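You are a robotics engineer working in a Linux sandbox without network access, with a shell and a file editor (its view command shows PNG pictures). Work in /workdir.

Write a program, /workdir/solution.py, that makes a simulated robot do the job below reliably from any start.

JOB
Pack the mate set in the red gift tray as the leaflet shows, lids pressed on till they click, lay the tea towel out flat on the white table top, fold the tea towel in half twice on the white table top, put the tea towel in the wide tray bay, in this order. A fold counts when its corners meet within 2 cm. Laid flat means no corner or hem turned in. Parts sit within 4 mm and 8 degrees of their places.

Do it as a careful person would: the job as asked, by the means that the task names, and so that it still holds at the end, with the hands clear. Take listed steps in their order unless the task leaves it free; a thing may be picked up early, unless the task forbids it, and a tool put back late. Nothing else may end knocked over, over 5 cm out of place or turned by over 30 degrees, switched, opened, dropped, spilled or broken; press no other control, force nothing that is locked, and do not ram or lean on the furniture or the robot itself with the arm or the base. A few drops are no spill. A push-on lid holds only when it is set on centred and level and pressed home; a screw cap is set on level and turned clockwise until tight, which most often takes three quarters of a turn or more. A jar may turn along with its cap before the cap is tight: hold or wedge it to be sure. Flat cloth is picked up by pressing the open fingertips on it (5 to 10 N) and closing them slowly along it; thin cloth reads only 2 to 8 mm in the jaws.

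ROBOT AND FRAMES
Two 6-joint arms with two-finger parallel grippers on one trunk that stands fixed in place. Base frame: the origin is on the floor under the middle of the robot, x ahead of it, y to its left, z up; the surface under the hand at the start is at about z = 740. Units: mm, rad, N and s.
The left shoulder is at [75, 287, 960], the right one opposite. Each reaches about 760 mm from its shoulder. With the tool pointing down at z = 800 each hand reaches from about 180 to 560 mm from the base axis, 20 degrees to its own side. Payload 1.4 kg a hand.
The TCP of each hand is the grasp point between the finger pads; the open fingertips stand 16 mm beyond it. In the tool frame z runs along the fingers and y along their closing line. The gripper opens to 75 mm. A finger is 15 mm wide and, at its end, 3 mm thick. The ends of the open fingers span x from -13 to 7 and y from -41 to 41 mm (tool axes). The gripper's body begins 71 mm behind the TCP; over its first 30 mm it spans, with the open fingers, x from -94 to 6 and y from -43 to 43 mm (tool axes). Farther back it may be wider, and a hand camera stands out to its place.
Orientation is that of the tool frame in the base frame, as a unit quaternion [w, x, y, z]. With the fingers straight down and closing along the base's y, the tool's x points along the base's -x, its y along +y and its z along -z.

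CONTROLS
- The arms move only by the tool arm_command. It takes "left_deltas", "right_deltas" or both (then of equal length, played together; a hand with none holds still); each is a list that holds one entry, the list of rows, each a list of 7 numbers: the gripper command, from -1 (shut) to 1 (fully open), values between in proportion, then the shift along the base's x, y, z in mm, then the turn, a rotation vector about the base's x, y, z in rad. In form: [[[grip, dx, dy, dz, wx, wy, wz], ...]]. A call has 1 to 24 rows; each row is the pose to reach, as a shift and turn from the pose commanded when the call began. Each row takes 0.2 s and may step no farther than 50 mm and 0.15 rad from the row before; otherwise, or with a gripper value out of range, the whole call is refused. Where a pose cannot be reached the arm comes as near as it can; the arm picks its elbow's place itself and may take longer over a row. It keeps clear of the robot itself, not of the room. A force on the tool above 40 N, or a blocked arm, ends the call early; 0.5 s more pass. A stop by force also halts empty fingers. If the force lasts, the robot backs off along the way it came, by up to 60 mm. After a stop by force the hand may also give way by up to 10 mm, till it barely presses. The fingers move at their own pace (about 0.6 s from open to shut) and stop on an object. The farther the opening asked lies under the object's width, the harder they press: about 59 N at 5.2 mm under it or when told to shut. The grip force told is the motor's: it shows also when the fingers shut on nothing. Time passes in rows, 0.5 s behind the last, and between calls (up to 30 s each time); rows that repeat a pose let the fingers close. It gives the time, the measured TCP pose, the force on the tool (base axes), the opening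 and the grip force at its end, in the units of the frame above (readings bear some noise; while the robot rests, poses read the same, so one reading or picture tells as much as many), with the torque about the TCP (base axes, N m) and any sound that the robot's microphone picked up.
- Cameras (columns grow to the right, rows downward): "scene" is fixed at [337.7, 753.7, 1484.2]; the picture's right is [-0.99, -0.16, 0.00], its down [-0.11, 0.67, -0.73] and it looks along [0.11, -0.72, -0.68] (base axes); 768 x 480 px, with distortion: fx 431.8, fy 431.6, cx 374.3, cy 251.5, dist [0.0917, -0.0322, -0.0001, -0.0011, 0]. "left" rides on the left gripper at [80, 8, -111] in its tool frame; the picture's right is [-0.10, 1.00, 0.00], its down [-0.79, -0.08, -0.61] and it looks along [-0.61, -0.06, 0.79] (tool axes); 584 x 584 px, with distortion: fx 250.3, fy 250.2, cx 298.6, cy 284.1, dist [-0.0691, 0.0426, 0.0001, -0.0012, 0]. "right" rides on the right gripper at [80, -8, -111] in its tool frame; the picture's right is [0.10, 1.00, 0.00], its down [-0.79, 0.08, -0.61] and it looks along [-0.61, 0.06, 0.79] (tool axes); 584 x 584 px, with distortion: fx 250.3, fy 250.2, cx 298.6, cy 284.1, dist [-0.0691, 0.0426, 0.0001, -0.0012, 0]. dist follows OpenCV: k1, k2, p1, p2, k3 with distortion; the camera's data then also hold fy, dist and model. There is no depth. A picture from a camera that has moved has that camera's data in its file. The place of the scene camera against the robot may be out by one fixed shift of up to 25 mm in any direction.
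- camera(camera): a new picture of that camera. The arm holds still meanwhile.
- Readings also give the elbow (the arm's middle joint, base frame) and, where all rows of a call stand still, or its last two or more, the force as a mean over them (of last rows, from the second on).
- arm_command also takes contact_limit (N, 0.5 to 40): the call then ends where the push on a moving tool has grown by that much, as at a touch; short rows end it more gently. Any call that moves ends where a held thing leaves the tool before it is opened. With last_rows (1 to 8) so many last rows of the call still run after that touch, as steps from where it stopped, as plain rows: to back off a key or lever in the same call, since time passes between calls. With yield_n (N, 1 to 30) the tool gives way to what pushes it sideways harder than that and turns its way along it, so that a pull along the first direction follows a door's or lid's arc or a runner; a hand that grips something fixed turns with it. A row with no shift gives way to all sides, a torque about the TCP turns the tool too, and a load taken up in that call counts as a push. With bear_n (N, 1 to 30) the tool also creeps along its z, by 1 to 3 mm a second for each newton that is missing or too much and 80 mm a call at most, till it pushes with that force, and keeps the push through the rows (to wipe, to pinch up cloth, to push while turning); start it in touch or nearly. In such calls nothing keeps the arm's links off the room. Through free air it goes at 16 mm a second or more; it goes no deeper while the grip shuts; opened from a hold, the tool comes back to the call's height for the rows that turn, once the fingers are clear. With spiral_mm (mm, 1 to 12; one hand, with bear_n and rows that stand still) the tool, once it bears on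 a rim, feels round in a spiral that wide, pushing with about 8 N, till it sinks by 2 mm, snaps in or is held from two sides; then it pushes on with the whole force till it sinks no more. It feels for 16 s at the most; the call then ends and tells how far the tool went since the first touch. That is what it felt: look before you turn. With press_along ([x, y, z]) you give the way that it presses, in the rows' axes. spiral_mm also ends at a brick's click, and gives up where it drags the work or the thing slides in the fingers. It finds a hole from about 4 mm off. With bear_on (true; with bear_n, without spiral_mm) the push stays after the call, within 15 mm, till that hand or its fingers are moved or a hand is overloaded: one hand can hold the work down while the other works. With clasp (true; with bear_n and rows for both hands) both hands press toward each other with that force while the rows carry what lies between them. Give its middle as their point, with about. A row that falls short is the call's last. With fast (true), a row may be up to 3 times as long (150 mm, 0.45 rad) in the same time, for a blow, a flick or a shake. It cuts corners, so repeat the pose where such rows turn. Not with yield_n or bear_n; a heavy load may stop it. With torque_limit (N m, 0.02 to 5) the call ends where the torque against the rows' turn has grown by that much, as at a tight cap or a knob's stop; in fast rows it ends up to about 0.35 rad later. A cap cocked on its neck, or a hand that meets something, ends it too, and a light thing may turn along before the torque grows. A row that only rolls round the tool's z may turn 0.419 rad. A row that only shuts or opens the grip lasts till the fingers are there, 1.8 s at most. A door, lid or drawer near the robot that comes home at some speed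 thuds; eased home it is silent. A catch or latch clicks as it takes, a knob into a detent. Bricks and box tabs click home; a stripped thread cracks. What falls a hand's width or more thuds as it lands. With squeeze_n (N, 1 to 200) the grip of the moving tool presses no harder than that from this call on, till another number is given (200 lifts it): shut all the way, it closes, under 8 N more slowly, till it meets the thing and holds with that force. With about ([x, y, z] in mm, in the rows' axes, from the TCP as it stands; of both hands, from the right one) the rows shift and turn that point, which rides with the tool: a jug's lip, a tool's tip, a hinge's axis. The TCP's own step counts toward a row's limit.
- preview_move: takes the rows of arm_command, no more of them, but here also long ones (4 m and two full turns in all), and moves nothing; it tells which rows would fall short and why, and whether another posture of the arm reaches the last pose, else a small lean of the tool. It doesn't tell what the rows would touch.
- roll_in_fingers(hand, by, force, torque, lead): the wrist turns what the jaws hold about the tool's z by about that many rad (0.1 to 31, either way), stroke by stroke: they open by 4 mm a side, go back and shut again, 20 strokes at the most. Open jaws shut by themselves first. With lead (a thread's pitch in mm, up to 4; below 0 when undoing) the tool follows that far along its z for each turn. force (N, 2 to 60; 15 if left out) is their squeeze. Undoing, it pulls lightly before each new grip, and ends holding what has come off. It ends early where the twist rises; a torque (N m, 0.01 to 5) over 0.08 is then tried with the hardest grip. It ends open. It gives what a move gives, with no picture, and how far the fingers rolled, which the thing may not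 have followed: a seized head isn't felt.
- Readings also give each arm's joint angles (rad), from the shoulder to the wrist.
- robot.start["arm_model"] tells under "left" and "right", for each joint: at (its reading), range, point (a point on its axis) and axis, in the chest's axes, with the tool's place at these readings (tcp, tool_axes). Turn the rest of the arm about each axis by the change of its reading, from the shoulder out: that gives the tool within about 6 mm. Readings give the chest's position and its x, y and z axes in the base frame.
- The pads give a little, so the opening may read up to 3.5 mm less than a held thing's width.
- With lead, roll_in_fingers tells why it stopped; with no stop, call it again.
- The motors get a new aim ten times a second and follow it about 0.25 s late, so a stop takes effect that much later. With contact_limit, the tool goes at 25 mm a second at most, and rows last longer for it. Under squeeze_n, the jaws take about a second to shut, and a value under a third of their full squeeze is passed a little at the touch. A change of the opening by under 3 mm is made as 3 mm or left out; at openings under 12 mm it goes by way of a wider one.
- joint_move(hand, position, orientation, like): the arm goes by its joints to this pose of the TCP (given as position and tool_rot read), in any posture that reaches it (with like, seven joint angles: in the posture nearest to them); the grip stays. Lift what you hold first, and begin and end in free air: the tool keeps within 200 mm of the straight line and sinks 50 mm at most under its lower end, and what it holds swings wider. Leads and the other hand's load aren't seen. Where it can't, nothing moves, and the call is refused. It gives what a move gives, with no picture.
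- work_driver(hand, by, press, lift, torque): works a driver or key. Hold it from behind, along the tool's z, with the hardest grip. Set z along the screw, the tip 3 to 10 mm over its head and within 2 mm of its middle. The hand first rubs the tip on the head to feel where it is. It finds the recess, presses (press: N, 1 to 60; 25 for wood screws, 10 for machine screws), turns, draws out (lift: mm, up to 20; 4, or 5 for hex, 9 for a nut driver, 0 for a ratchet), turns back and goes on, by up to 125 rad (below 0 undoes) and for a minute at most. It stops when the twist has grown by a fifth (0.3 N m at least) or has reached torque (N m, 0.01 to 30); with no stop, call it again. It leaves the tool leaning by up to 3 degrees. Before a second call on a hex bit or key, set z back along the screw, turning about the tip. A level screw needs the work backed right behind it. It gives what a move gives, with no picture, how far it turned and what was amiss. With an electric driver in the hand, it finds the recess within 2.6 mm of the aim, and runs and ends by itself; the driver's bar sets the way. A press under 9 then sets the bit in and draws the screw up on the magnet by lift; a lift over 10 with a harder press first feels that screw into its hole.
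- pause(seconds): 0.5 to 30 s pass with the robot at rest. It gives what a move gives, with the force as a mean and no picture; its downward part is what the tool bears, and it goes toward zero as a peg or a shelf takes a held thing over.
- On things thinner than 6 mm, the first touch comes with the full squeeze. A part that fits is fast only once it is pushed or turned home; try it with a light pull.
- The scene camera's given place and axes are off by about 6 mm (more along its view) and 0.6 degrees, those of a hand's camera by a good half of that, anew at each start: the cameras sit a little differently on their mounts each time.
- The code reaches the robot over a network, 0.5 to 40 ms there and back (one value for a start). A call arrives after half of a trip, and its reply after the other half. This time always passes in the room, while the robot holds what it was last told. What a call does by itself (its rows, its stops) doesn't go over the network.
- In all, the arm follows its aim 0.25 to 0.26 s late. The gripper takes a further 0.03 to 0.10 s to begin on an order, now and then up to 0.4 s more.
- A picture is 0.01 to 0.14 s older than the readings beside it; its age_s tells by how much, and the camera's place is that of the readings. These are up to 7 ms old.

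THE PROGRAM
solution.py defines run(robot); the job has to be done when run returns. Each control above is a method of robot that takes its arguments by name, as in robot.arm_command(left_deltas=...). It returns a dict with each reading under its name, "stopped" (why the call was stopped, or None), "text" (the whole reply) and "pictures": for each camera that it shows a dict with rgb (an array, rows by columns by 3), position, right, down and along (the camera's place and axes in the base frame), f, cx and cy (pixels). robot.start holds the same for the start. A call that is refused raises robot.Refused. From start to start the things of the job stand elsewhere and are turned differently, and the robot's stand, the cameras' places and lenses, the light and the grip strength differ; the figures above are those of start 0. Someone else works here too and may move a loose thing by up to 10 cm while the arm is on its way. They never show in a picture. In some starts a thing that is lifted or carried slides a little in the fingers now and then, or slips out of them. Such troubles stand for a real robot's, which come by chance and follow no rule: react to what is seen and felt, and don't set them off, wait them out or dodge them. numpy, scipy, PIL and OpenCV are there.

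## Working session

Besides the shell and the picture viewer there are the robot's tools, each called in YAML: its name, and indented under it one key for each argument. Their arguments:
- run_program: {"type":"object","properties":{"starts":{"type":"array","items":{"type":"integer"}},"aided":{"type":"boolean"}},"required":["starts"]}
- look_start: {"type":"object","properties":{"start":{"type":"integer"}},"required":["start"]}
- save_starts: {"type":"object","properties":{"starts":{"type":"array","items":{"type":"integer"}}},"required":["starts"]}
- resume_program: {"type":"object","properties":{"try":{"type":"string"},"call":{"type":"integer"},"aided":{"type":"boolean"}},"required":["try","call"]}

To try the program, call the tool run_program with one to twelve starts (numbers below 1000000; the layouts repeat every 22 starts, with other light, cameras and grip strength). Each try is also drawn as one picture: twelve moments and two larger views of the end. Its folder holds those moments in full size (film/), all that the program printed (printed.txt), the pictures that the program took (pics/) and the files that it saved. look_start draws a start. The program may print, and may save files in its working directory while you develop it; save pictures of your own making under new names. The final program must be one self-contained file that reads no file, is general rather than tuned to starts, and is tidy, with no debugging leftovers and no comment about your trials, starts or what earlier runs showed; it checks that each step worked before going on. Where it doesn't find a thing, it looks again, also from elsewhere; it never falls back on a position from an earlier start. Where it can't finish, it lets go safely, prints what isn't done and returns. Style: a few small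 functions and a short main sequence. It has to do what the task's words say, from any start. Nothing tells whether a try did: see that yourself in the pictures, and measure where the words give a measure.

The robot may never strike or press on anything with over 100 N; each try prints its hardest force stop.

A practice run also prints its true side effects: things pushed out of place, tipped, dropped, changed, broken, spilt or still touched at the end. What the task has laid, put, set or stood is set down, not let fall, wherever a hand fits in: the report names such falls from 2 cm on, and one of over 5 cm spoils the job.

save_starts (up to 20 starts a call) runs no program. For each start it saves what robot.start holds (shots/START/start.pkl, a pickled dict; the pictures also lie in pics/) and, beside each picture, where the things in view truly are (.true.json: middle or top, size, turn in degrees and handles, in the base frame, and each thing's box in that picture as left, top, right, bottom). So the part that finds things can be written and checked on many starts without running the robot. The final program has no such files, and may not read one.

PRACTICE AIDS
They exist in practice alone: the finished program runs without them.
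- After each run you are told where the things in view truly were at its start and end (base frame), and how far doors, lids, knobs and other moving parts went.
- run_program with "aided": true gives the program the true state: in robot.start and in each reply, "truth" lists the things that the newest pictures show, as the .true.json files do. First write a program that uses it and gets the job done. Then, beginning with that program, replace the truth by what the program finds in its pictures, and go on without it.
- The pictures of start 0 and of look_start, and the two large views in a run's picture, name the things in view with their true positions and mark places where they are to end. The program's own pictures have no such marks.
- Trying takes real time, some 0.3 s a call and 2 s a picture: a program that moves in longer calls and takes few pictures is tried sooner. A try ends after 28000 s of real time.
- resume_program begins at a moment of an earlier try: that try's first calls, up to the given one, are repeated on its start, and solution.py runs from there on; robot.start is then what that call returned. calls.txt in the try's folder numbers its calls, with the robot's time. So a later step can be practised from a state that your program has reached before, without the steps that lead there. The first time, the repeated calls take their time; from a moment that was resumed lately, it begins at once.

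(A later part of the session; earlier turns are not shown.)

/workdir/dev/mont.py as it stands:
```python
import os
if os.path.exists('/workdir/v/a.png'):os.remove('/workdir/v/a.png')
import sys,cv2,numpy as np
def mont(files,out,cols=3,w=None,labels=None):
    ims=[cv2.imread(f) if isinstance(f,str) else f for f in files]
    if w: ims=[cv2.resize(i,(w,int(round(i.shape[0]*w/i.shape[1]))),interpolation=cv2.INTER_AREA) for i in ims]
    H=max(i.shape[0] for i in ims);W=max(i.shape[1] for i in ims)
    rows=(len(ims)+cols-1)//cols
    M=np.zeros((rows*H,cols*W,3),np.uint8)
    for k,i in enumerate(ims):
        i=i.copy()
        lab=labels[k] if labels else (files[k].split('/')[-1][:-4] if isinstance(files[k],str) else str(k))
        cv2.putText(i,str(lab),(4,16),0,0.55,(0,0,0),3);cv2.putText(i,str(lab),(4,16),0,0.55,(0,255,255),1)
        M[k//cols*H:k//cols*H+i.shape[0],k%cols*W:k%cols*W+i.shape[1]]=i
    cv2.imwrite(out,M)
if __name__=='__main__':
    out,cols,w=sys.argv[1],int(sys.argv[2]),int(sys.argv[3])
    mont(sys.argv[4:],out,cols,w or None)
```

```bash
cd /workdir && cat src/hands.py
```

```text
# ---------------------------------------------------------------- handling cloth

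def tip_at(point, frame):
    """The hand's pose with its fingertips at this point."""
    return point - frame @ [7 * np.clip(-12 * frame[2, 0], -1, 1), 0, 16], frame


def tips(arm):
    return 2 * arm.point - tip_at(arm.point, arm.frame)[0]


def yaw_of(frame):
    return wrap(heading(frame[:, 1]) - 90)


def pinch_pose(arm, point, yaw, leeway=10):
    """The point, or else the nearest that can be reached, with a steep frame near this yaw that has level fingertips."""
    best = np.clip((point[0] - 480) / 4, 0, 16) * np.cos(np.radians(yaw))
    options = sorted(product(range(-leeway, leeway + 1, 10), range(-36, 61, 4)), key=lambda pair: abs(pair[0]) + abs(pair[1] - best))
    for shift in range(0, 80, 8):
        spot = np.maximum(point + shift * unit(at([390, point[1]], point[2]) - point), [205, -1000, 0])
        for swing, tilt in options:
            poses = [tip_at(at(spot, TABLE + z), facing(yaw + swing, tilt)) for z in (0, 60)]
            if all(arm.reaches(*pose, 0.04) and off_base(pose) > 0 for pose in poses):
                return spot, poses[0][1]
    raise Trouble(f"the {arm.name} hand cannot reach the towel")


def sweep(paths, frames, step=30.0, within=12.0):
    """Takes the fingertips along these points; the hands lean away from the given frames only as reach demands."""
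    def pose(arm, point):
        return tip_at(point, arm.leaned(tip_at(point, frames[arm])[0], frames[arm]))

    return travel({arm: [pose(arm, np.maximum(point, [195, -1000, 0])) for point in points] for arm, points in paths.items()}, step, within)


def towel_view(bench, arm, pose):
    """A picture from this pose of the open hand, without the packed half of the tray."""
    arm.gap = 75
    move(arm, pose[0], arm.leaned(*pose), step=45, within=25)
    view = View(arm)
    view.hide(placed(bench.tray, [(x, y, z) for x in (-150, 150) for y in (-212, -40) for z in (0, 100)]))
    hide_board(view)  #D
    return view


def look_down(bench, arm, point, frame, height=165):
    """A close picture of a place on the table, from a hand that stands much as it will when it grips there."""
    return towel_view(bench, arm, (at(point, CLOTH) - frame @ [35, 0, height], frame))


def hover(spots, heights):
    return {arm: [tip_at(at(point, TABLE + z), frame) for z in heights] for arm, (point, frame) in spots.items()}


def close_on(spots, push=7, inward=None):
    """Closes the fingertips along the cloth that they press on, and lifts a little. The inward finger, if told, stays."""
    def rows(way):
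        return {arm: [tip_at(at(point + (inward[arm] * shut / 2 if inward else 0), floor[arm] + z), frame) for shut, z in way]
                for arm, (point, frame) in spots.items()}

    floor, start = {arm: tips(arm)[2] for arm in spots}, max(arm.gap for arm in spots)
    if V.get('film'): TAG[0], was = 'T pressed', TAG[0]; [View(arm) for arm in spots]; TAG[0] = was  #D
    say('floor', [round(float(z - TABLE), 1) for z in floor.values()])  #D
    for _ in range(8):
        gap = min(max(arm.opening for arm in spots) - 4, start)
        gaps = np.r_[np.linspace(gap, 0, 3 + int(gap / 5)), 0, 0, 0, 0]
        if not play(rows([(start - gap, 0) for gap in gaps]), {arm: np.where(gaps > 12, gaps, 0) for arm in spots}, push)["stopped"]:
            break
    play(rows([(start, z) for z in (0, 0, 6, 12, 12)]), pushes=[3, 0, 0, 0, 0])
    say('held', [(arm.opening, arm.grip) for arm in spots])  #D
    return has_cloth(*spots)


def pinch(spots, gap, push=7, above=80, inward=None):
    """Comes down on these spots, each a point and a frame, with the fingers this far open, and pinches the cloth."""
    for arm in spots:
        arm.gap = gap
    travel(hover(spots, [above, 25]), 40, 4)
    play(hover(spots, [16, 8, 3, 2, 2, 2]), pushes=[0, 0, 0, 2, 4, 5])
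    return close_on(spots, push, inward)


def pinch_corners(corners, gap=42):
    """Pinches corners. The fingers come from within and open there, so that they first lay over what stands up."""
    def rows(way):
        return {arm: [tip_at(at(point + corners[arm][1] @ [x, y, 0], TABLE + z), frame) for x, y, z in way]
                for arm, (point, frame) in spots.items()}

    spots = {arm: pinch_pose(arm, placed(pose, CORNER_GRIP), heading(-pose[1][:, 0] * arm.side) - 90, 90) for arm, pose in corners.items()}
    for arm in spots:
        arm.gap = 13
        say('take_end', arm.name, True, spots[arm][0], 0, round(yaw_of(spots[arm][1])), gap)  #D
    travel(rows([(22, 55, 75), (22, 52, 20)]), 40, 5)
    way = [(21, 38, 16), (20, 24, 14), (18, 10, 13), (16, 0, 12), (11, 0, 12), (5, 0, 12), *[(0, 0, z) for z in (12, 12, 7, 3, 2, 2, 2)]]
    gaps = [13] * 4 + [22, 32] + [gap] * 7
    play(rows(way), {arm: gaps for arm in spots}, [0] * 10 + [2, 4, 5])
    return close_on(spots)


def has_cloth(*arms):
    return all(arm.gap < 9 and 0.7 < arm.opening < 22 and arm.grip > 1.5 for arm in arms)


def raise_hands(arms):
    """Draws the hands up from the table, round the robot's base plate."""
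    sweep({arm: [np.maximum(tips(arm) + z * UP, [x, -1000, 0]) for x, z in ((215, 35), (262, 70), (280, 130))] for arm in arms},
          {arm: arm.frame for arm in arms}, 25, 40)


def release(arms, gap=50):
    """Opens the fingers just over the table and draws them up out of the cloth."""
    frames = {arm: facing(yaw_of(arm.frame)) for arm in arms}
    if any(tips(arm)[2] > TABLE + 45 for arm in arms):
        sweep({arm: [at(tips(arm), TABLE + 20)] for arm in arms}, frames)
    fingers({arm: max(gap, arm.gap) for arm in arms})
    raise_hands(arms)


def overview(bench):
    """The open corners, those with a turned hem, and the green points of the towel, from four pictures of the left hand."""
    park(bench.right)
    seen, green = [], []
    for x, y in ((280, 400), (390, 400), (370, 110), (270, 90)):
        view = towel_view(bench, bench.left, (np.array([x, bench.right_edge + y, 1020]), facing(0, 6)))
        seen += [(length(pose[0] - view.eye[0]), pose, hem_shows(view, pose)) for pose in corners_in(view)]
        green.append(green_points(view))
    corners, turned = [], []
    for _, pose, is_open in sorted(seen, key=lambda entry: entry[0]):
        if not corner_near(corners + turned, pose[0], 30):
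            (corners if is_open else turned).append(pose)
    say('corners', [c[0][:2].round() for c in corners])  #D
    say('turned', [c[0][:2].round() for c in turned])  #D
    return corners, turned, np.vstack(green)


# ---------------------------------------------------------------- laying the towel out

CORNER_GRIP = np.array([29.0, 12.0, 0.0])
NEAR_EDGE = 208.0


def flat_corners(corners):
    """Near right, near left, far right and far left corner, if the towel lies flat in front of the robot; else None."""
    for first in corners:
        places = placed(first, [[0, 0, 0], [TOWEL[0], 0, 0], [0, TOWEL[1], 0], [*TOWEL, 0]])
        four = [corner_near(corners, place, 70) for place in places]
        if first[1][1, 0] > 0.95 and first[1][0, 1] > 0 and all(four):
            misses = pdist([pose[0][:2] for pose in four]) - pdist(places)
            say('flat misses', misses)  #D
            if np.abs(misses).max() < 20:
                return four
    return None


def extremes(points):
    return points[list(np.unravel_index(cdist(points, points).argmax(), (len(points),) * 2))]


def take_corner(bench, arm, end, outward):
    """Pinches the corner, or else the end of the stripe, at one end of a long edge. Returns the yaw for holding it, or None."""
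    for attempt in range(3):
        view = look_down(bench, arm, end - 25 * outward, pinch_pose(arm, end - 15 * outward, 0, 90)[1], 140)
        corner = corner_near(corners_in(view), end, 60)
        if not corner or corner[1][:, 0] @ outward > -0.2 or not hem_shows(view, corner):
            break
        if pinch_corners({arm: joined(corner, (np.array([2, 5, 0]) * attempt, np.eye(3)))}, 44 + 5 * attempt):
            return wrap(yaw_of(arm.frame) - heading(-corner[1][:, 0] * arm.side) + 90)
        release([arm])
    return take_stripe(bench, arm, end, unit(outward * [2.5, 1, 0]), 0, reach=90)


def find_stripe_end(bench, arm, near, outward, yaw, reach):
    """The end of a stripe, at its height as two pictures tell it, and the direction along it; or None."""
    rays, heights = [], CLOTH + np.arange(0, 50, 2.0)[:, None]
    for _ in range(4):
        view = look_down(bench, arm, near + 15 * outward + 60 * len(rays) * np.cross(outward, UP), facing(yaw), 140)
        if not (found := stripe_end(view, near, outward, reach)):
            return None
        if length((found[0] - near)[:2]) < 40:
            rays.append(view.ground(view.project(found[0]), heights))
        near = found[0]
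        if len(rays) == 2:
            near = rays[0][length(rays[0] - rays[1]).argmin()]
            break
    say('stripe_end', near, found[1], len(rays))  #D
    return near, found[1]


def take_stripe(bench, arm, near, outward, yaw, inset=13, gap=42, push=7, reach=200):
    """Pinches the hem at the end of a stripe. Returns the yaw for holding it, or None."""
    for attempt in range(4):
        if found := find_stripe_end(bench, arm, near, outward, yaw, reach):
            near, inward = found
            aligned = heading(inward * (-1 if outward[0] > 0.5 else 1))
            point = near + (inset + 6 * attempt - 0.3 * (near[2] - CLOTH)) * inward + 4 * (gap < 45) * toward(aligned - 90 * arm.side)
            spot = pinch_pose(arm, at(np.maximum(point, [0, bench.tray_edge + 40, 0]), CLOTH), aligned, 90)
            say('take_end', arm.name, False, spot[0], 0, round(yaw_of(spot[1])), gap)  #D
            if pinch({arm: spot}, gap, push, above=110):
                return float(np.clip(wrap(yaw_of(arm.frame) - aligned), -60, 60))
            release([arm])
    return None


def trailing_end(bench, arm, point, outward):
    """The green point that lies farthest out in a direction, as seen from above a place; or None."""
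    TAG[0] = 'T drag'  #D
    green = green_points(look_down(bench, arm, point, facing(0), 220))
    TAG[0] = 'T end'  #D
    green = green[green[:, 1] > bench.tray_edge + 10]
    return green[(green @ outward).argmax()] if len(green) else None


def take_heap(bench, green):
    """Draws a heap open by the end of its top stripe and takes the two corners that this lays bare. Returns the yaws for holding it."""
    left, right = bench.left, bench.right
    near, y = min(extremes(green), key=lambda end: end[0]), bench.right_edge + 45
    frames = {left: facing(0), right: facing(10, 10)}
    if take_stripe(bench, right, green.mean(0) + [20, -80, 0], toward(-80), 70, 30, 48, 10) is None:
        return {right: None}
    start = tips(right)
    sweep({right: [start + [0, -20, 25], at(start + [10, -70, 0], TABLE + 150), [380, near[1] - 190, TABLE + 230],
                   [390, near[1] - 270, TABLE + 150], [390, near[1] - 320, TABLE + 70]]}, frames)
    end = trailing_end(bench, left, near + [30, -60, 0], toward(135))
    if end is None or end[1] < max(tips(right)[1] + 230, bench.tray_edge + 60):
        park(left)
        sweep({right: [at(tips(right), TABLE + 260), [340, y + 230, TABLE + 260], [320, y + 90, TABLE + 100], [300, y, TABLE + 20]]}, frames)
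        release([right])
        park(right)
        end = trailing_end(bench, left, [290, y + 150, 0], toward(135))
    if end is None or take_stripe(bench, left, end, toward(190), 0) is None:
        return {right: None}
    raise_hands([left, right])
    if has_cloth(right):
        sweep({right: [[380, y, TABLE + 150], [355, y, TABLE + 60], [345, y, TABLE + 20]],
               left: [[370, y + 330, TABLE + 170], *[[345, y + 350, TABLE + 170]] * 2]}, frames)
        release([right])
    sweep({left: [[335, y + 440, TABLE + 120]]}, frames)
    end = trailing_end(bench, right, [330, y + 50, 0], toward(205))
    return {left: 0, right: None if end is None else take_stripe(bench, right, end, toward(185), 0)}


HANG_WAY = (0, 480), (0, 600), (0, 600), (0, 600), (30, 520), (80, 430), (170, 340), (310, 260), (430, 200)


def hand_over(bench, holder, taker):
    """Lets the towel hang free from one hand and draws it down to that hand's side. The other pinches the corner that hung lowest."""
    y, outward = bench.tray_edge + 210 - 120 * holder.side, toward(90 * taker.side)
    park(taker)
    raise_hands([holder])
    points = [at(tips(holder), TABLE + 380), *(np.array([320, y + holder.side * out, TABLE + z]) for out, z in HANG_WAY)]
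    poses = [tip_at(point, facing(holder.bearing(point), (point[2] - TABLE) / 6)) for point in points]
    travel({holder: [(point, holder.leaned(point, frame)) for point, frame in poses[:4]]}, 30, 40); scene('high')  #D
    travel({holder: [(point, holder.leaned(point, frame)) for point, frame in poses[4:]]}, 30, 40); scene('drawn')  #D
    end = trailing_end(bench, taker, [320, y + 60 * holder.side, 0], outward) if has_cloth(holder) else None
    return None if end is None else take_stripe(bench, taker, end, outward, 0, reach=80)


def take_diagonal(bench, corners, green):
    """Takes the towel, however it lies, by two opposite corners. Returns the yaws for holding it."""
    left, right, yaw = bench.left, bench.right, None
    within = [corner for corner in corners if length(corner[0] - right.foot) < 600 and corner[0][1] > bench.tray_edge + 30]
    if green[:, 1].max() < bench.tray_edge + 70:
        point = green[length(green - placed(bench.tray, BAY)).argmin()]
        yaw = 0 if pinch({right: pinch_pose(right, point, 0)}, 50, 10, 110) else None
    elif within:
        yaw = take_corner(bench, right, within[0][0], -within[0][1][:, 0])
    elif take_stripe(bench, left, green[green[:, 1].argmax()], toward(90), 0, reach=120) is not None:
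        yaw = hand_over(bench, left, right)
        release([left])
    return {right: yaw, left: None if yaw is None or hand_over(bench, right, left) is None else 0}


def edge_ends(green, corners, how):
    """The right and the left end of the near or the far edge, each with its outward direction."""
    outwards = [toward(side * (45 if how == "far" else 135)) for side in (-1, 1)]
    points = np.vstack([green, *(corner[0] for corner in corners)])
    return [(points[(points @ outward).argmax()], outward) for outward in outwards]


def take_edge(bench, ends):
    """Takes the towel by the two ends of an edge. Returns the yaws for holding it."""
    left, right = bench.left, bench.right
    if (yaw := take_corner(bench, right, *ends[0])) is None:
        return {right: None}
    make_room(right, ends[1][0])
    return {right: yaw, left: take_corner(bench, left, *ends[1])}


def make_room(right, target):
    """Swings the right hand, with its corner, round the place that the left hand is going to."""
    offset = at(tips(right) - target, 0)
    if offset[1] > -250:
        side = np.sign(offset[0])
        goal = target + [side * min(abs(offset[0]), np.sqrt(max(length(offset) ** 2 - 290 ** 2, 0))), -290, 0]
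        raise_hands([right])
        sweep({right: [at([np.clip(goal[0], 290, 480), goal[1]], TABLE + 90)]}, {right: right.frame})


def stretch(bench, frames, start):
    """Draws the raised hands apart until the towel is taut. Returns the y of each hand, or None after a slip."""
    left, right = bench.left, bench.right
    span = length(tips(left) - tips(right))
    for wanted in np.arange(max(span - 25, 270), 580, 20):
        sweep({right: [[400, start, 960]], left: [[400, start + wanted, 960]]}, frames, within=40)
        span = tips(left)[1] - tips(right)[1]
        say('stretch', round(wanted), round(span))  #D
        if not has_cloth(left, right):
            return None
        if 9 < wanted - span < 40:
            break
    return {right: start, left: start + span - 6}


def draw(sides, frames, way, step=25):
    """Takes both hands side by side along a way of (x, height over the table)."""
    sweep({arm: [[x, y, TABLE + z] for x, z in way] for arm, y in sides.items()}, frames, step)


def smooth_out(outward, start=12, end=56):
    """Opens the fingers along the cloth, each hand in its direction: the inner finger stays and the outer one draws the cloth flat."""
    spots = {arm: (tips(arm) - arm.gap / 2 * outward[arm] * (arm.gap > 9), arm.frame) for arm in outward}
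    play(hover({arm: (tips(arm), arm.frame) for arm in outward}, (5, 2, 2, 2)), pushes=[0, 1, 2, 2])
    gaps = np.linspace(start, end, 6)
    play({arm: [tip_at(at(point + outward[arm] * gap / 2, tips(arm)[2]), frame) for gap in gaps] for arm, (point, frame) in spots.items()},
         {arm: gaps for arm in outward}, 2)
    ease(*outward)
    return spots


def stroke(spots, outward, start):
    """Comes down with the inner finger on a spot and the fingers this far open, and smooths the cloth outward from there."""
    for arm in spots:
        arm.gap = max(arm.gap, 13)
    travel({arm: [tip_at(at(tips(arm), max(tips(arm)[2], TABLE + 38)), arm.frame)] for arm in spots}, 20, 20)
    for arm in spots:
        arm.gap = start
    travel(hover({arm: (point + outward[arm] * start / 2, frame) for arm, (point, frame) in spots.items()}, (38, 38, 30)), 25, 3)
    smooth_out(outward, start, 66)


def sideways(arms):
    return {arm: unit(at(arm.frame[:, 1], 0)) * arm.side for arm in arms}


def swing_down(sides, frames, way):
    """Lets the towel hang over the first point of a way and takes it down the rest so quickly that its hem trails as it lands."""
    draw(sides, frames, [(380, 375), (way[0][0], 375), *[way[0]] * 4], 20)
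    scene('hang')  #D
    poses = {arm: [tip_at(np.array([x, y, TABLE + z]), frames[arm]) for x, z in way[1:]] for arm, y in sides.items()}
    play({arm: [tip_at(np.array([x, sides[arm], TABLE + z]), arm.leaned(*pose)) for (x, z), pose in zip(way[1:], poses[arm])]
          for arm in sides}, fast=True)


LANDING = (326, 350), (232, 318), (218, 215), (180, 170), (128, 143), (86, 105), (55, 85), (35, 58), (20, 40), (5, 21), (0, 10)


def lay_out(bench, yaws, how):
    """Lets the towel hang from both hands and lays it down, drawing its near edge near or its far edge far. Returns the hands' span."""
    frames = {arm: facing(yaw, 16 * (how == "far") * np.cos(np.radians(yaw))) for arm, yaw in yaws.items()}
    raise_hands(frames)
    if not (sides := stretch(bench, frames, bench.right_edge + 45)):
        return 0
    span = sides[bench.left] - sides[bench.right]
    way = [(545 - distance if how == "far" else 218 + distance, height * (1 if span < TOWEL[0] else 0.8)) for distance, height in LANDING]
    swing_down(sides, frames, way[:-2])
    draw(sides, {arm: pinch_pose(arm, at([way[-1][0], sides[arm]], CLOTH), yaw)[1] for arm, yaw in yaws.items()}, way[-2:])
    say('RESULT lay', how, round(span)); scene('lay ' + how)  #D
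    if span < TOWEL[0] and all(abs(yaw) < 35 for yaw in yaws.values()):
        smooth_out(sideways(frames))
    return span


def take_free_corner(bench):
    """The towel lies doubled along its diagonal. The left hand changes over to the right hand's neighbour along the long edge."""
    release([bench.left])
    end = trailing_end(bench, bench.left, [430, tips(bench.right)[1] + 340, 0], toward(15))
    return None if end is None else take_corner(bench, bench.left, end, toward(15))


def spread(bench, heap):
    """Lifts and lays the towel until it lies flat. Returns its corners."""
    done = []
    for attempt in range(V['lays'] + 1):
        TAG[0] = 'T overview'  #D
        corners, turned, green = overview(bench)
        if len(green) < 30:
            raise Trouble("the towel is not to be seen")
        say('STATE', attempt, corners_truth(), done)  #D
        if four := flat_corners(corners) or V.get('cheat') and true_four(bench, attempt):
            say('FLAT', attempt, bool(flat_corners(corners)))  #D
            return four
        if attempt == V['lays']: break  #D
        park(bench.left)
        TAG[0] = 'T end'  #D

        def promise(how):
            (right, _), (left, _) = edge_ends(green, corners, how)
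            marks = [2 if corner_near(corners, end, 45) else 0 if corner_near(turned, end, 60) else 1 for end in (right, left)]
            return min(marks) - 1.2 * (done[-1:] == [how]) - done[-2:].count(how) / 2 - 9 * (left[1] - right[1] < 330)

        how = max(("far", "near"), key=promise)
        say('RESULT plan', how, promise(how), heap)  #D
        if promise(how) > -5 and (len(corners) > 1 or len(done) % 4 < 3):
            yaws = take_edge(bench, edge_ends(green, corners, how))
        else:
            how, yaws = "near", take_heap(bench, green) if heap and not done else take_diagonal(bench, corners, green)
        done.append(how)
        if None not in yaws.values() and lay_out(bench, yaws, how) > TOWEL[0] and how == "near":
            yaws[bench.left] = take_free_corner(bench)
            if None not in yaws.values():
                lay_out(bench, yaws, how)
        release([bench.right, bench.left])
    raise Trouble("the towel does not lie flat")
```

```bash
cd /workdir && cat src/fold.py; cat dev/q5.py; cat dev/q8.py
```

```text
# ---------------------------------------------------------------- folding the towel

FOLD_WAY = [(485, 325, 60), (445, 315, 58), (400, 298, 55), (350, 270, 50), (315, 240, 45), (302, 205, 40), (308, 170, 35),
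            (335, 130, 22, 12), (365, 85, 12, 26), (385, 45, 6, 30)]
OVERHANG = 19.0


def inspect(bench, arm, point, tag, height=150):
    TAG[0] = 'T ' + tag
    view = look_down(bench, arm, point, facing(0), height)
    say('RESULT', tag, pairs(), TRUTH['tea towel']['top_z'])  #D
    return view


def pitched(arm, point, frame, pitch, lean=0):
    """The hand's pose with its fingertips at a point, leaning outward and swung forward by as much of this pitch as it can."""
    frames = [about(0, -np.radians(lean * arm.side)) @ about(1, -np.radians(angle)) @ frame for angle in np.arange(pitch, -12, -4)]
    poses = [pose for pose in (tip_at(point, frame) for frame in frames) if arm.reaches(*pose, 0.03) and off_base(pose) > 8]
    return poses[0] if poses else tip_at(point, arm.leaned(*tip_at(point, frames[0])))


def carry(sides, frames, way, step=20, within=30):
    """Takes both hands side by side along a way of (x, height over the table, pitch, lean). An x may be told for each hand."""
    travel({arm: [pitched(arm, np.array([x[arm] if isinstance(x, dict) else x, y, TABLE + z]), frames[arm], *angles) for x, z, *angles in way]
            for arm, y in sides.items()}, step, within)


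def first_fold(bench, four):
    """Lifts the towel by its far corners, lays its lower half down and draws the upper half over it. Returns its ends."""
    arms = [bench.right, bench.left]
    TAG[0] = 'T far'  #D
    park(bench.left)
    yaws = take_edge(bench, [(corner[0], toward(angle)) for corner, angle in zip(four[2:], (-45, 45))])
    if None in yaws.values():
        raise Trouble("the towel's corners could not be pinched")
    frames = {arm: facing(yaws[arm], -np.degrees(np.arcsin(arm.frame[2, 0]))) for arm in arms}
    carry({arm: tips(arm)[1] for arm in arms}, frames, [(515, 50, 18), (480, 130, 38)], 30, 40)
    if not (sides := stretch(bench, {arm: about(1, -0.7) @ frames[arm] for arm in arms}, bench.tray_edge + 150)):
        raise Trouble("the towel slipped")
    carry(sides, frames, [(440, 320, 55), *[(505, 375, 60)] * 3, (505, 345, 60), *FOLD_WAY], 18)
    TAG[0] = 'T fold1 aim'  #D
    hems = {arm: lower_hem(View(arm), tips(arm), arm.side) for arm in arms}
    true = {arm: true_corner(at([420, sides[arm] + 30 * arm.side], 0), False, 90)[0][0] for arm in arms}  #D
    say('RESULT hems', [hems[arm] and round(hems[arm]) for arm in arms], [round(true[arm]) for arm in arms])  #D
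    goals = {arm: (hem or FOLD_WAY[0][0] - 35) - 16 for arm, hem in hems.items()}
    carry(sides, frames, [({arm: x - 8 for arm, x in goals.items()}, 30, 5, 10), (goals, 12, 0, 0)], 12, 4)
    TAG[0] = 'T fold1 laid'; View(arms[0]); View(arms[1]); say('RESULT laid', round(sides[arms[1]] - sides[arms[0]]), pairs())  #D
    middle, along = sum(tips(arm) for arm in arms) / 2, unit(at(tips(arms[1]) - tips(arms[0]), 0))
    ends = [(at(middle + 235 * arm.side * along - 70 * np.cross(along, UP), CLOTH), about(2, np.radians(heading(-arm.side * along)))) for arm in arms]
    outward = sideways(arms)
    stroke(smooth_out(outward), outward, 24)
    release(arms)
    say('RESULT fold1 done', pairs())  #D
    return ends


def slant(lean, tilt, yaw):
    """Fingers that lean across their jaws, tips toward the robot's right."""
    return about(2, np.radians(yaw)) @ about(0, -np.radians(lean)) @ facing(0, tilt)


def shove(arm, point, shift, swing=0, yaw=0, gap=70):
    """Presses the open fingertips on the cloth at a point, and slides and turns it. Returns the motion as a pose."""
    arm.gap = gap
    spot = {arm: pinch_pose(arm, point, yaw, 0)}
    travel(hover(spot, [70, 28]), 40, 8)
    play(hover(spot, [18, 10, 6, 6, 6]), pushes=[0, 0, 1, 3, 3])
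    start, frame = tips(arm), arm.frame
    for attempt in range(3):
        miss = at(start + shift - tips(arm), 0)
        if length(miss) < 3.5:
            break
        shares = np.r_[np.linspace(0, 1, 2 + int(max(length(miss) / 18, abs(swing) / 6 * (attempt == 0))))[1:], 1, 1]
        poses = [(at(tips(arm) + share * (miss + (4 + 3 * attempt) * unit(miss)), start[2]), about(2, np.radians(swing * max(share, attempt > 0))) @ frame) for share in shares]
        play({arm: [tip_at(point, arm.leaned(*tip_at(point, frame))) for point, frame in poses]}, pushes=3)
        say('shove', shift, swing, 'miss', tips(arm) - start - shift, round(wrap(yaw_of(arm.frame) - yaw_of(frame) - swing)))  #D
    turned = about(2, np.radians(yaw_of(arm.frame) - yaw_of(frame)))
    motion = at(tips(arm) - turned @ start, 0), turned
    ease(arm)
    raise_hands([arm])
    return motion


def look_at_end(bench, arm, end, height=200):
    """The pose of an end of the folded towel as the hand sees it from above, and the picture."""
    view = look_down(bench, arm, placed(end, [20, 0, 0]), facing(0), height)
    return end_near(view, end) or end, view


def slide_out(bench, ends):
    """Slides the folded towel until its left end overhangs the table a little. Returns its ends."""
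    for attempt in range(4):
        TAG[0] = 'T slide'  #D
        ends[1], view = look_at_end(bench, bench.left, ends[1], 220)
        bench.table_edge = bench.table_edge if attempt else table_edge(view, ends[1][0] + [0, 130, 0], 170)
        way = bench.table_edge + OVERHANG - ends[1][0][1]
        say('RESULT edge', bench.table_edge - bench.tray_edge, 'way', round(way), pairs())  #D
        if abs(way) < 5:
            break
        motion = shove(bench.left, placed(ends[int(way > 0)], [100, 0, 0]), np.array([0, way, 0]))
        ends = [joined(motion, end) for end in ends]
    return ends


def grip_overhang(arm, hem, yaw, depth, lean=35):
    """Grips all layers of an edge that overhangs the table, one finger coming from below."""
    tilt = next((tilt for tilt in range(4, 40, 3) if arm.reaches(*tip_at(at(hem + [0, -10, 0], TABLE + 40), slant(lean, tilt, yaw)), 0.03)), 40)
    frame, outward = slant(lean, tilt, yaw), toward(yaw + 90)

    def rows(way):
        return {arm: [tip_at(at(hem + out * outward, TABLE + z) - gap / 2 * frame[:, 1], frame) for out, z, gap in way]}

    arm.gap, low = 75, -depth / np.tan(np.radians(lean)) - 0.45 * depth
    travel(rows([(22, 70, 75), (22, low + 10, 75), (10, low, 75)]), 30, 6)
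    travel(rows([(-depth, low, 75)]), 10, 3)
    TAG[0] = 'T under'; View(arm)  #D
    way = np.c_[-depth - np.array([0, 0, 0, 1, 3, 5, 6, 6, 6, 6]), np.r_[np.linspace(low + 8, 16, 6), 16, 16, 16, 16], [66, 56, 46, 36, 26, 14, 0, 0, 0, 0]]
    play(rows(way), {arm: way[:, 2]})
    say('RESULT held', arm.opening, lean, tilt); TAG[0] = 'T held'; View(arm)  #D
    if not has_cloth(arm):
        raise Trouble("the towel's overhanging edge could not be gripped")
    return tilt


TURN_WAY = [(0.06, 55, 15), (0.2, 110, 0), (0.36, 165, -5), (0.5, 190, -10), (0.64, 165, -15), (0.8, 110, -25), (0.92, 62, -42),
            (0.98, 34, -52), (1, 22, -52)]


def second_fold(bench, ends):
    """Takes the left end of the folded towel where it overhangs the table, and turns it over onto the right end. Returns that end."""
    arm, aside = bench.left, V['aside']
    park(bench.right)
    ends = slide_out(bench, ends)
    TAG[0] = 'T aim'  #D
    ends[0], _ = look_at_end(bench, arm, ends[0])
    ends[0], _ = look_at_end(bench, arm, ends[0])
    yaws = heading(ends[0][1][:, 0]) - 90, heading(ends[1][1][:, 0]) + 90
    tilt = grip_overhang(arm, placed(ends[1], [0, aside, 0]), yaws[1], 16)
    start, goal = tips(arm), placed(ends[0], [12, -aside, 0])
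    way = [tip_at(at(start + share * (goal - start), TABLE + z), slant(lean, tilt, yaws[1] + share * (yaws[0] - yaws[1]))) for share, z, lean in TURN_WAY]
    travel({arm: way[:7]}, 20, 30)
    TAG[0] = 'T arc low'; View(arm); say('RESULT low', pairs())  #D
    travel({arm: way[7:]}, 12, 4)
    TAG[0] = 'T arc laid'; View(arm); say('RESULT laid2', pairs())  #D
    draw_out(arm, -ends[0][1][:, 0])
    TAG[0] = 'T fold2 done'  #D
    look_at_end(bench, arm, ends[0]); say('RESULT fold2 done', pairs(), TRUTH['tea towel']['top_z'])  #D
    return ends[0]


def draw_out(arm, outward):
    """Opens a hand that leans on an edge of the towel, and draws its lower finger out from under it."""
    point, upper = tips(arm), arm.frame[:, 1] * np.sign(arm.frame[2, 1])
    way = [(13, 0, 0), (22, 4, 0), (28, 14, 0), (28, 26, 2), (28, 38, 10), (28, 46, 30)]
    play({arm: [tip_at(point + gap / 2 * upper + out * outward + z * UP, arm.frame) for gap, out, z in way]}, {arm: [gap for gap, *_ in way]})
    raise_hands([arm])


def take_packet(bench, end):
    """Turns the folded towel a quarter round, slides a long side over the table's edge and grips it there. Returns its end, from the fingertips."""
    arm, hems = bench.left, V['side'] == 'hems'
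    middle, grip = placed(end, [116, 0, 0]), np.array([100, -86, 0] if hems else [116, 86, 0])
    swing = (180 if hems else 0) - heading(end[1][:, 0])
    end = joined(shove(arm, middle, at([350, bench.table_edge - 110], CLOTH) - middle, swing, -60 if hems else 55), end)
    for _ in range(4):
        TAG[0] = 'T turned'  #D
        end, _ = look_at_end(bench, arm, end)
        way = bench.table_edge + 28 - placed(end, grip)[1]
        say('RESULT turned', round(way), pairs())  #D
        if abs(way) < 5:
            break
        end = joined(shove(arm, placed(end, [116, 0, 0]), np.array([0, way, 0])), end)
    grip_overhang(arm, placed(end, grip), wrap(heading(end[1][:, 0]), 180), 25)
    return -grip @ about(2, np.pi * hems) + [0, 28, 0], about(2, np.pi * hems)


RIM_WAY = (-200, 230, 62), (115, 220, 66), (115, 215, 66), (115, 165, 66), (100, 145, 64), (68, 120, 60), (35, 95, 56), (5, 70, 52), (-18, 50, 48)


def lay_on_rim(bench, held):
    """Carries the hanging packet to the tray and lays it down, half in the bay and half on the rim. Returns its end."""
    arm, start, yaw = bench.left, tips(bench.left), heading(bench.tray[1][:, 0])
    x = -placed(held, [116, 0, 0])[0]
    way = [(at(start - [0, back, 0], TABLE + z), slant(lean, 0, yaw)) for back, z, lean in ((5, 60, 42), (25, 150, 52), (50, 225, 60))]
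    way += [(placed(bench.tray, [x, TRAY_HALF[1] - inside, z]), slant(lean, 0, yaw)) for inside, z, lean in RIM_WAY]
    way = [tip_at(point, arm.leaned(*tip_at(point, frame))) for point, frame in way]
    travel({arm: way[:6]}, 22, 30)
    TAG[0] = 'T carried'; View(arm); scene('carried'); say('RESULT carried', pairs())  #D
    travel({arm: way[6:]}, 14, 6)
    TAG[0] = 'T on rim'; View(arm); say('RESULT on rim', pairs())  #D
    end = joined((at(tips(arm), CLOTH), bench.tray[1]), held)
    draw_out(arm, bench.tray[1][:, 1])
    park(arm)
    return end


def draw_into_bay(bench, end):
    """Slides the packet off the rim, to the middle of the bay."""
    arm, bay = bench.right, placed(bench.tray, BAY - [0, 5, 0])
    for attempt in range(3):
        TAG[0] = 'T bay look'  #D
        view = look_down(bench, arm, placed(end, [90, 0, 0]), facing(0, 5), 230)
        end = end_near(view, end, CLOTH + (10 if attempt else 22)) or end
        middle, swing = placed(end, [116, 0, 0]), wrap(heading(bench.tray[1][:, 0]) - heading(end[1][:, 0]), 180)
        say('RESULT bay', (bay - middle)[:2], round(swing), pairs(), TRUTH['tea towel']['top_z'])  #D
        if length((bay - middle)[:2]) < 16 and abs(swing) < 7:
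            say('RESULT place', (corners() + bench.d - bay).astype(int).tolist(), np.array(TRUTH['tea towel']['centre']) + bench.d - bay)  #D
            return
        point = at([middle[0], min(middle[1], max(middle[1] - 55, bay[1] + 25))], CLOTH)
        shift = at(bay + (point - middle) @ about(2, np.radians(swing)).T - point, 0)
        end = joined(shove(arm, point, shift, swing, gap=34), end)
    raise Trouble("the towel does not lie in the bay")
import pickle,numpy as np,cv2,sys
from mont import mont
np.set_printoptions(precision=2,suppress=True,linewidth=200)
D=pickle.load(open('ear.pkl','rb'))
D=[d for d in D if d['dist']<520 and d['free'][20:100,20:100].mean()>.98 and d['hem']]
def score(d,W=3.5):
    r,g,b=np.moveaxis(np.log(d['rgb']+.02),2,0)
    green=(2*g-r-b>.42)
    st=np.argwhere(green[58:76])[:,1];y0=int(np.percentile(st,3))-1
    x0=int(np.percentile(np.argwhere(green[40:80,y0+20:y0+45])[:,0],3))+40-19 if green[40:80,y0+20:y0+45].any() else 40
    L=g+W*((r+g)/2-b)
    table=np.median(np.r_[L[x0-14:x0-6,y0-12:y0+25].ravel(),L[x0-14:x0+14,y0-14:y0-6].ravel()])
    white=np.percentile(L[98:110,y0+4:y0+30],70)
    t=(L-table)/(white-table)
    return np.clip(t[x0+3:x0+11,y0+4:y0+12],-.2,1).mean(),white-table,x0,y0
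m=np.array([d['off'][:2].sum()/2**.5 for d in D])
for W in (2,3.5,6,10):
    s=np.array([score(d,W)[:2] for d in D])
    print(W,len(D),'open',np.percentile(s[m<14,0],[1,3,10,25,50]),'tuck',(m>28).sum(),np.percentile(s[m>28,0],[50,75,90,97]),'contrast',np.percentile(s[:,1],[1,10,50]))
s=np.array([score(d,6)[0] for d in D]);ims=[];labs=[]
order=np.argsort(s);order=order[(s[order]>.05)&(s[order]<.62)]
print(len(order),(s<=.05).sum())
for i in order[np.linspace(0,len(order)-1,60).astype(int)]:
    d=D[i];im=np.clip((d['rgb'][15:100,15:100,::-1]-.5)*300,0,255).astype(np.uint8);im=cv2.resize(im,None,fx=2,fy=2,interpolation=cv2.INTER_CUBIC)
    _,_,x0,y0=score(d);cv2.rectangle(im,(2*(y0+4-15),2*(x0+3-15)),(2*(y0+12-15),2*(x0+11-15)),(0,0,255))
    ims.append(im);labs.append(f"{s[i]:.2f} m{m[i]:.0f}")
mont(ims,'/workdir/v/a.png',12,140,labs)
import pickle,numpy as np,cv2,sys
np.set_printoptions(precision=1,suppress=True,linewidth=200)
D=pickle.load(open('stack.pkl','rb'))
for d in D:
    if not d['ok'] or d['tag'] not in sys.argv[1]:continue
    r,g,b=np.moveaxis(np.log(np.float32(d['rgb'])+.02),2,0)
    green=(2*g-r-b>.42)&(g-r>-.03)&(g-b>.12)&(g>-1.9)&(d['free']>0)
    ys=np.argwhere(green[45:125])[:,1]-50;lo,hi=np.percentile(ys,[.4,99.6])
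    L=g+6*((r+g)/2-b)
    prof=L[:80,50+12:50+40].mean(1);table=np.median(prof[15:30]);white=np.percentile(L[120:135,60:120],60)
    t=np.clip((prof-table)/(white-table),0,1)
    sil=-(np.clip((t[25:66]-.25)/.3,0,1).sum()-6)
    K=d['K'];c=d['c'][K];z=d['z'][K]
    if len(K)==2:
        top=[k for k in range(2) if K[k] in((0,1) if d['run'] not in('048_start31','049_start42') else (2,3))][0]
        off=c[1-top]-c[top]
        print(d['run'],d['tag'][2],'true low-top',off[:2],f'| sil {sil:5.1f} far {lo:5.1f} crease {hi:5.1f} len {hi-lo:5.1f}',z)
    else:print(d['run'],(c-c[3])[:3,:2].round().astype(int).tolist(),f'| sil {sil:5.1f} far {lo:5.1f} crease {hi:5.1f} len {hi-lo:5.1f}',z)
```

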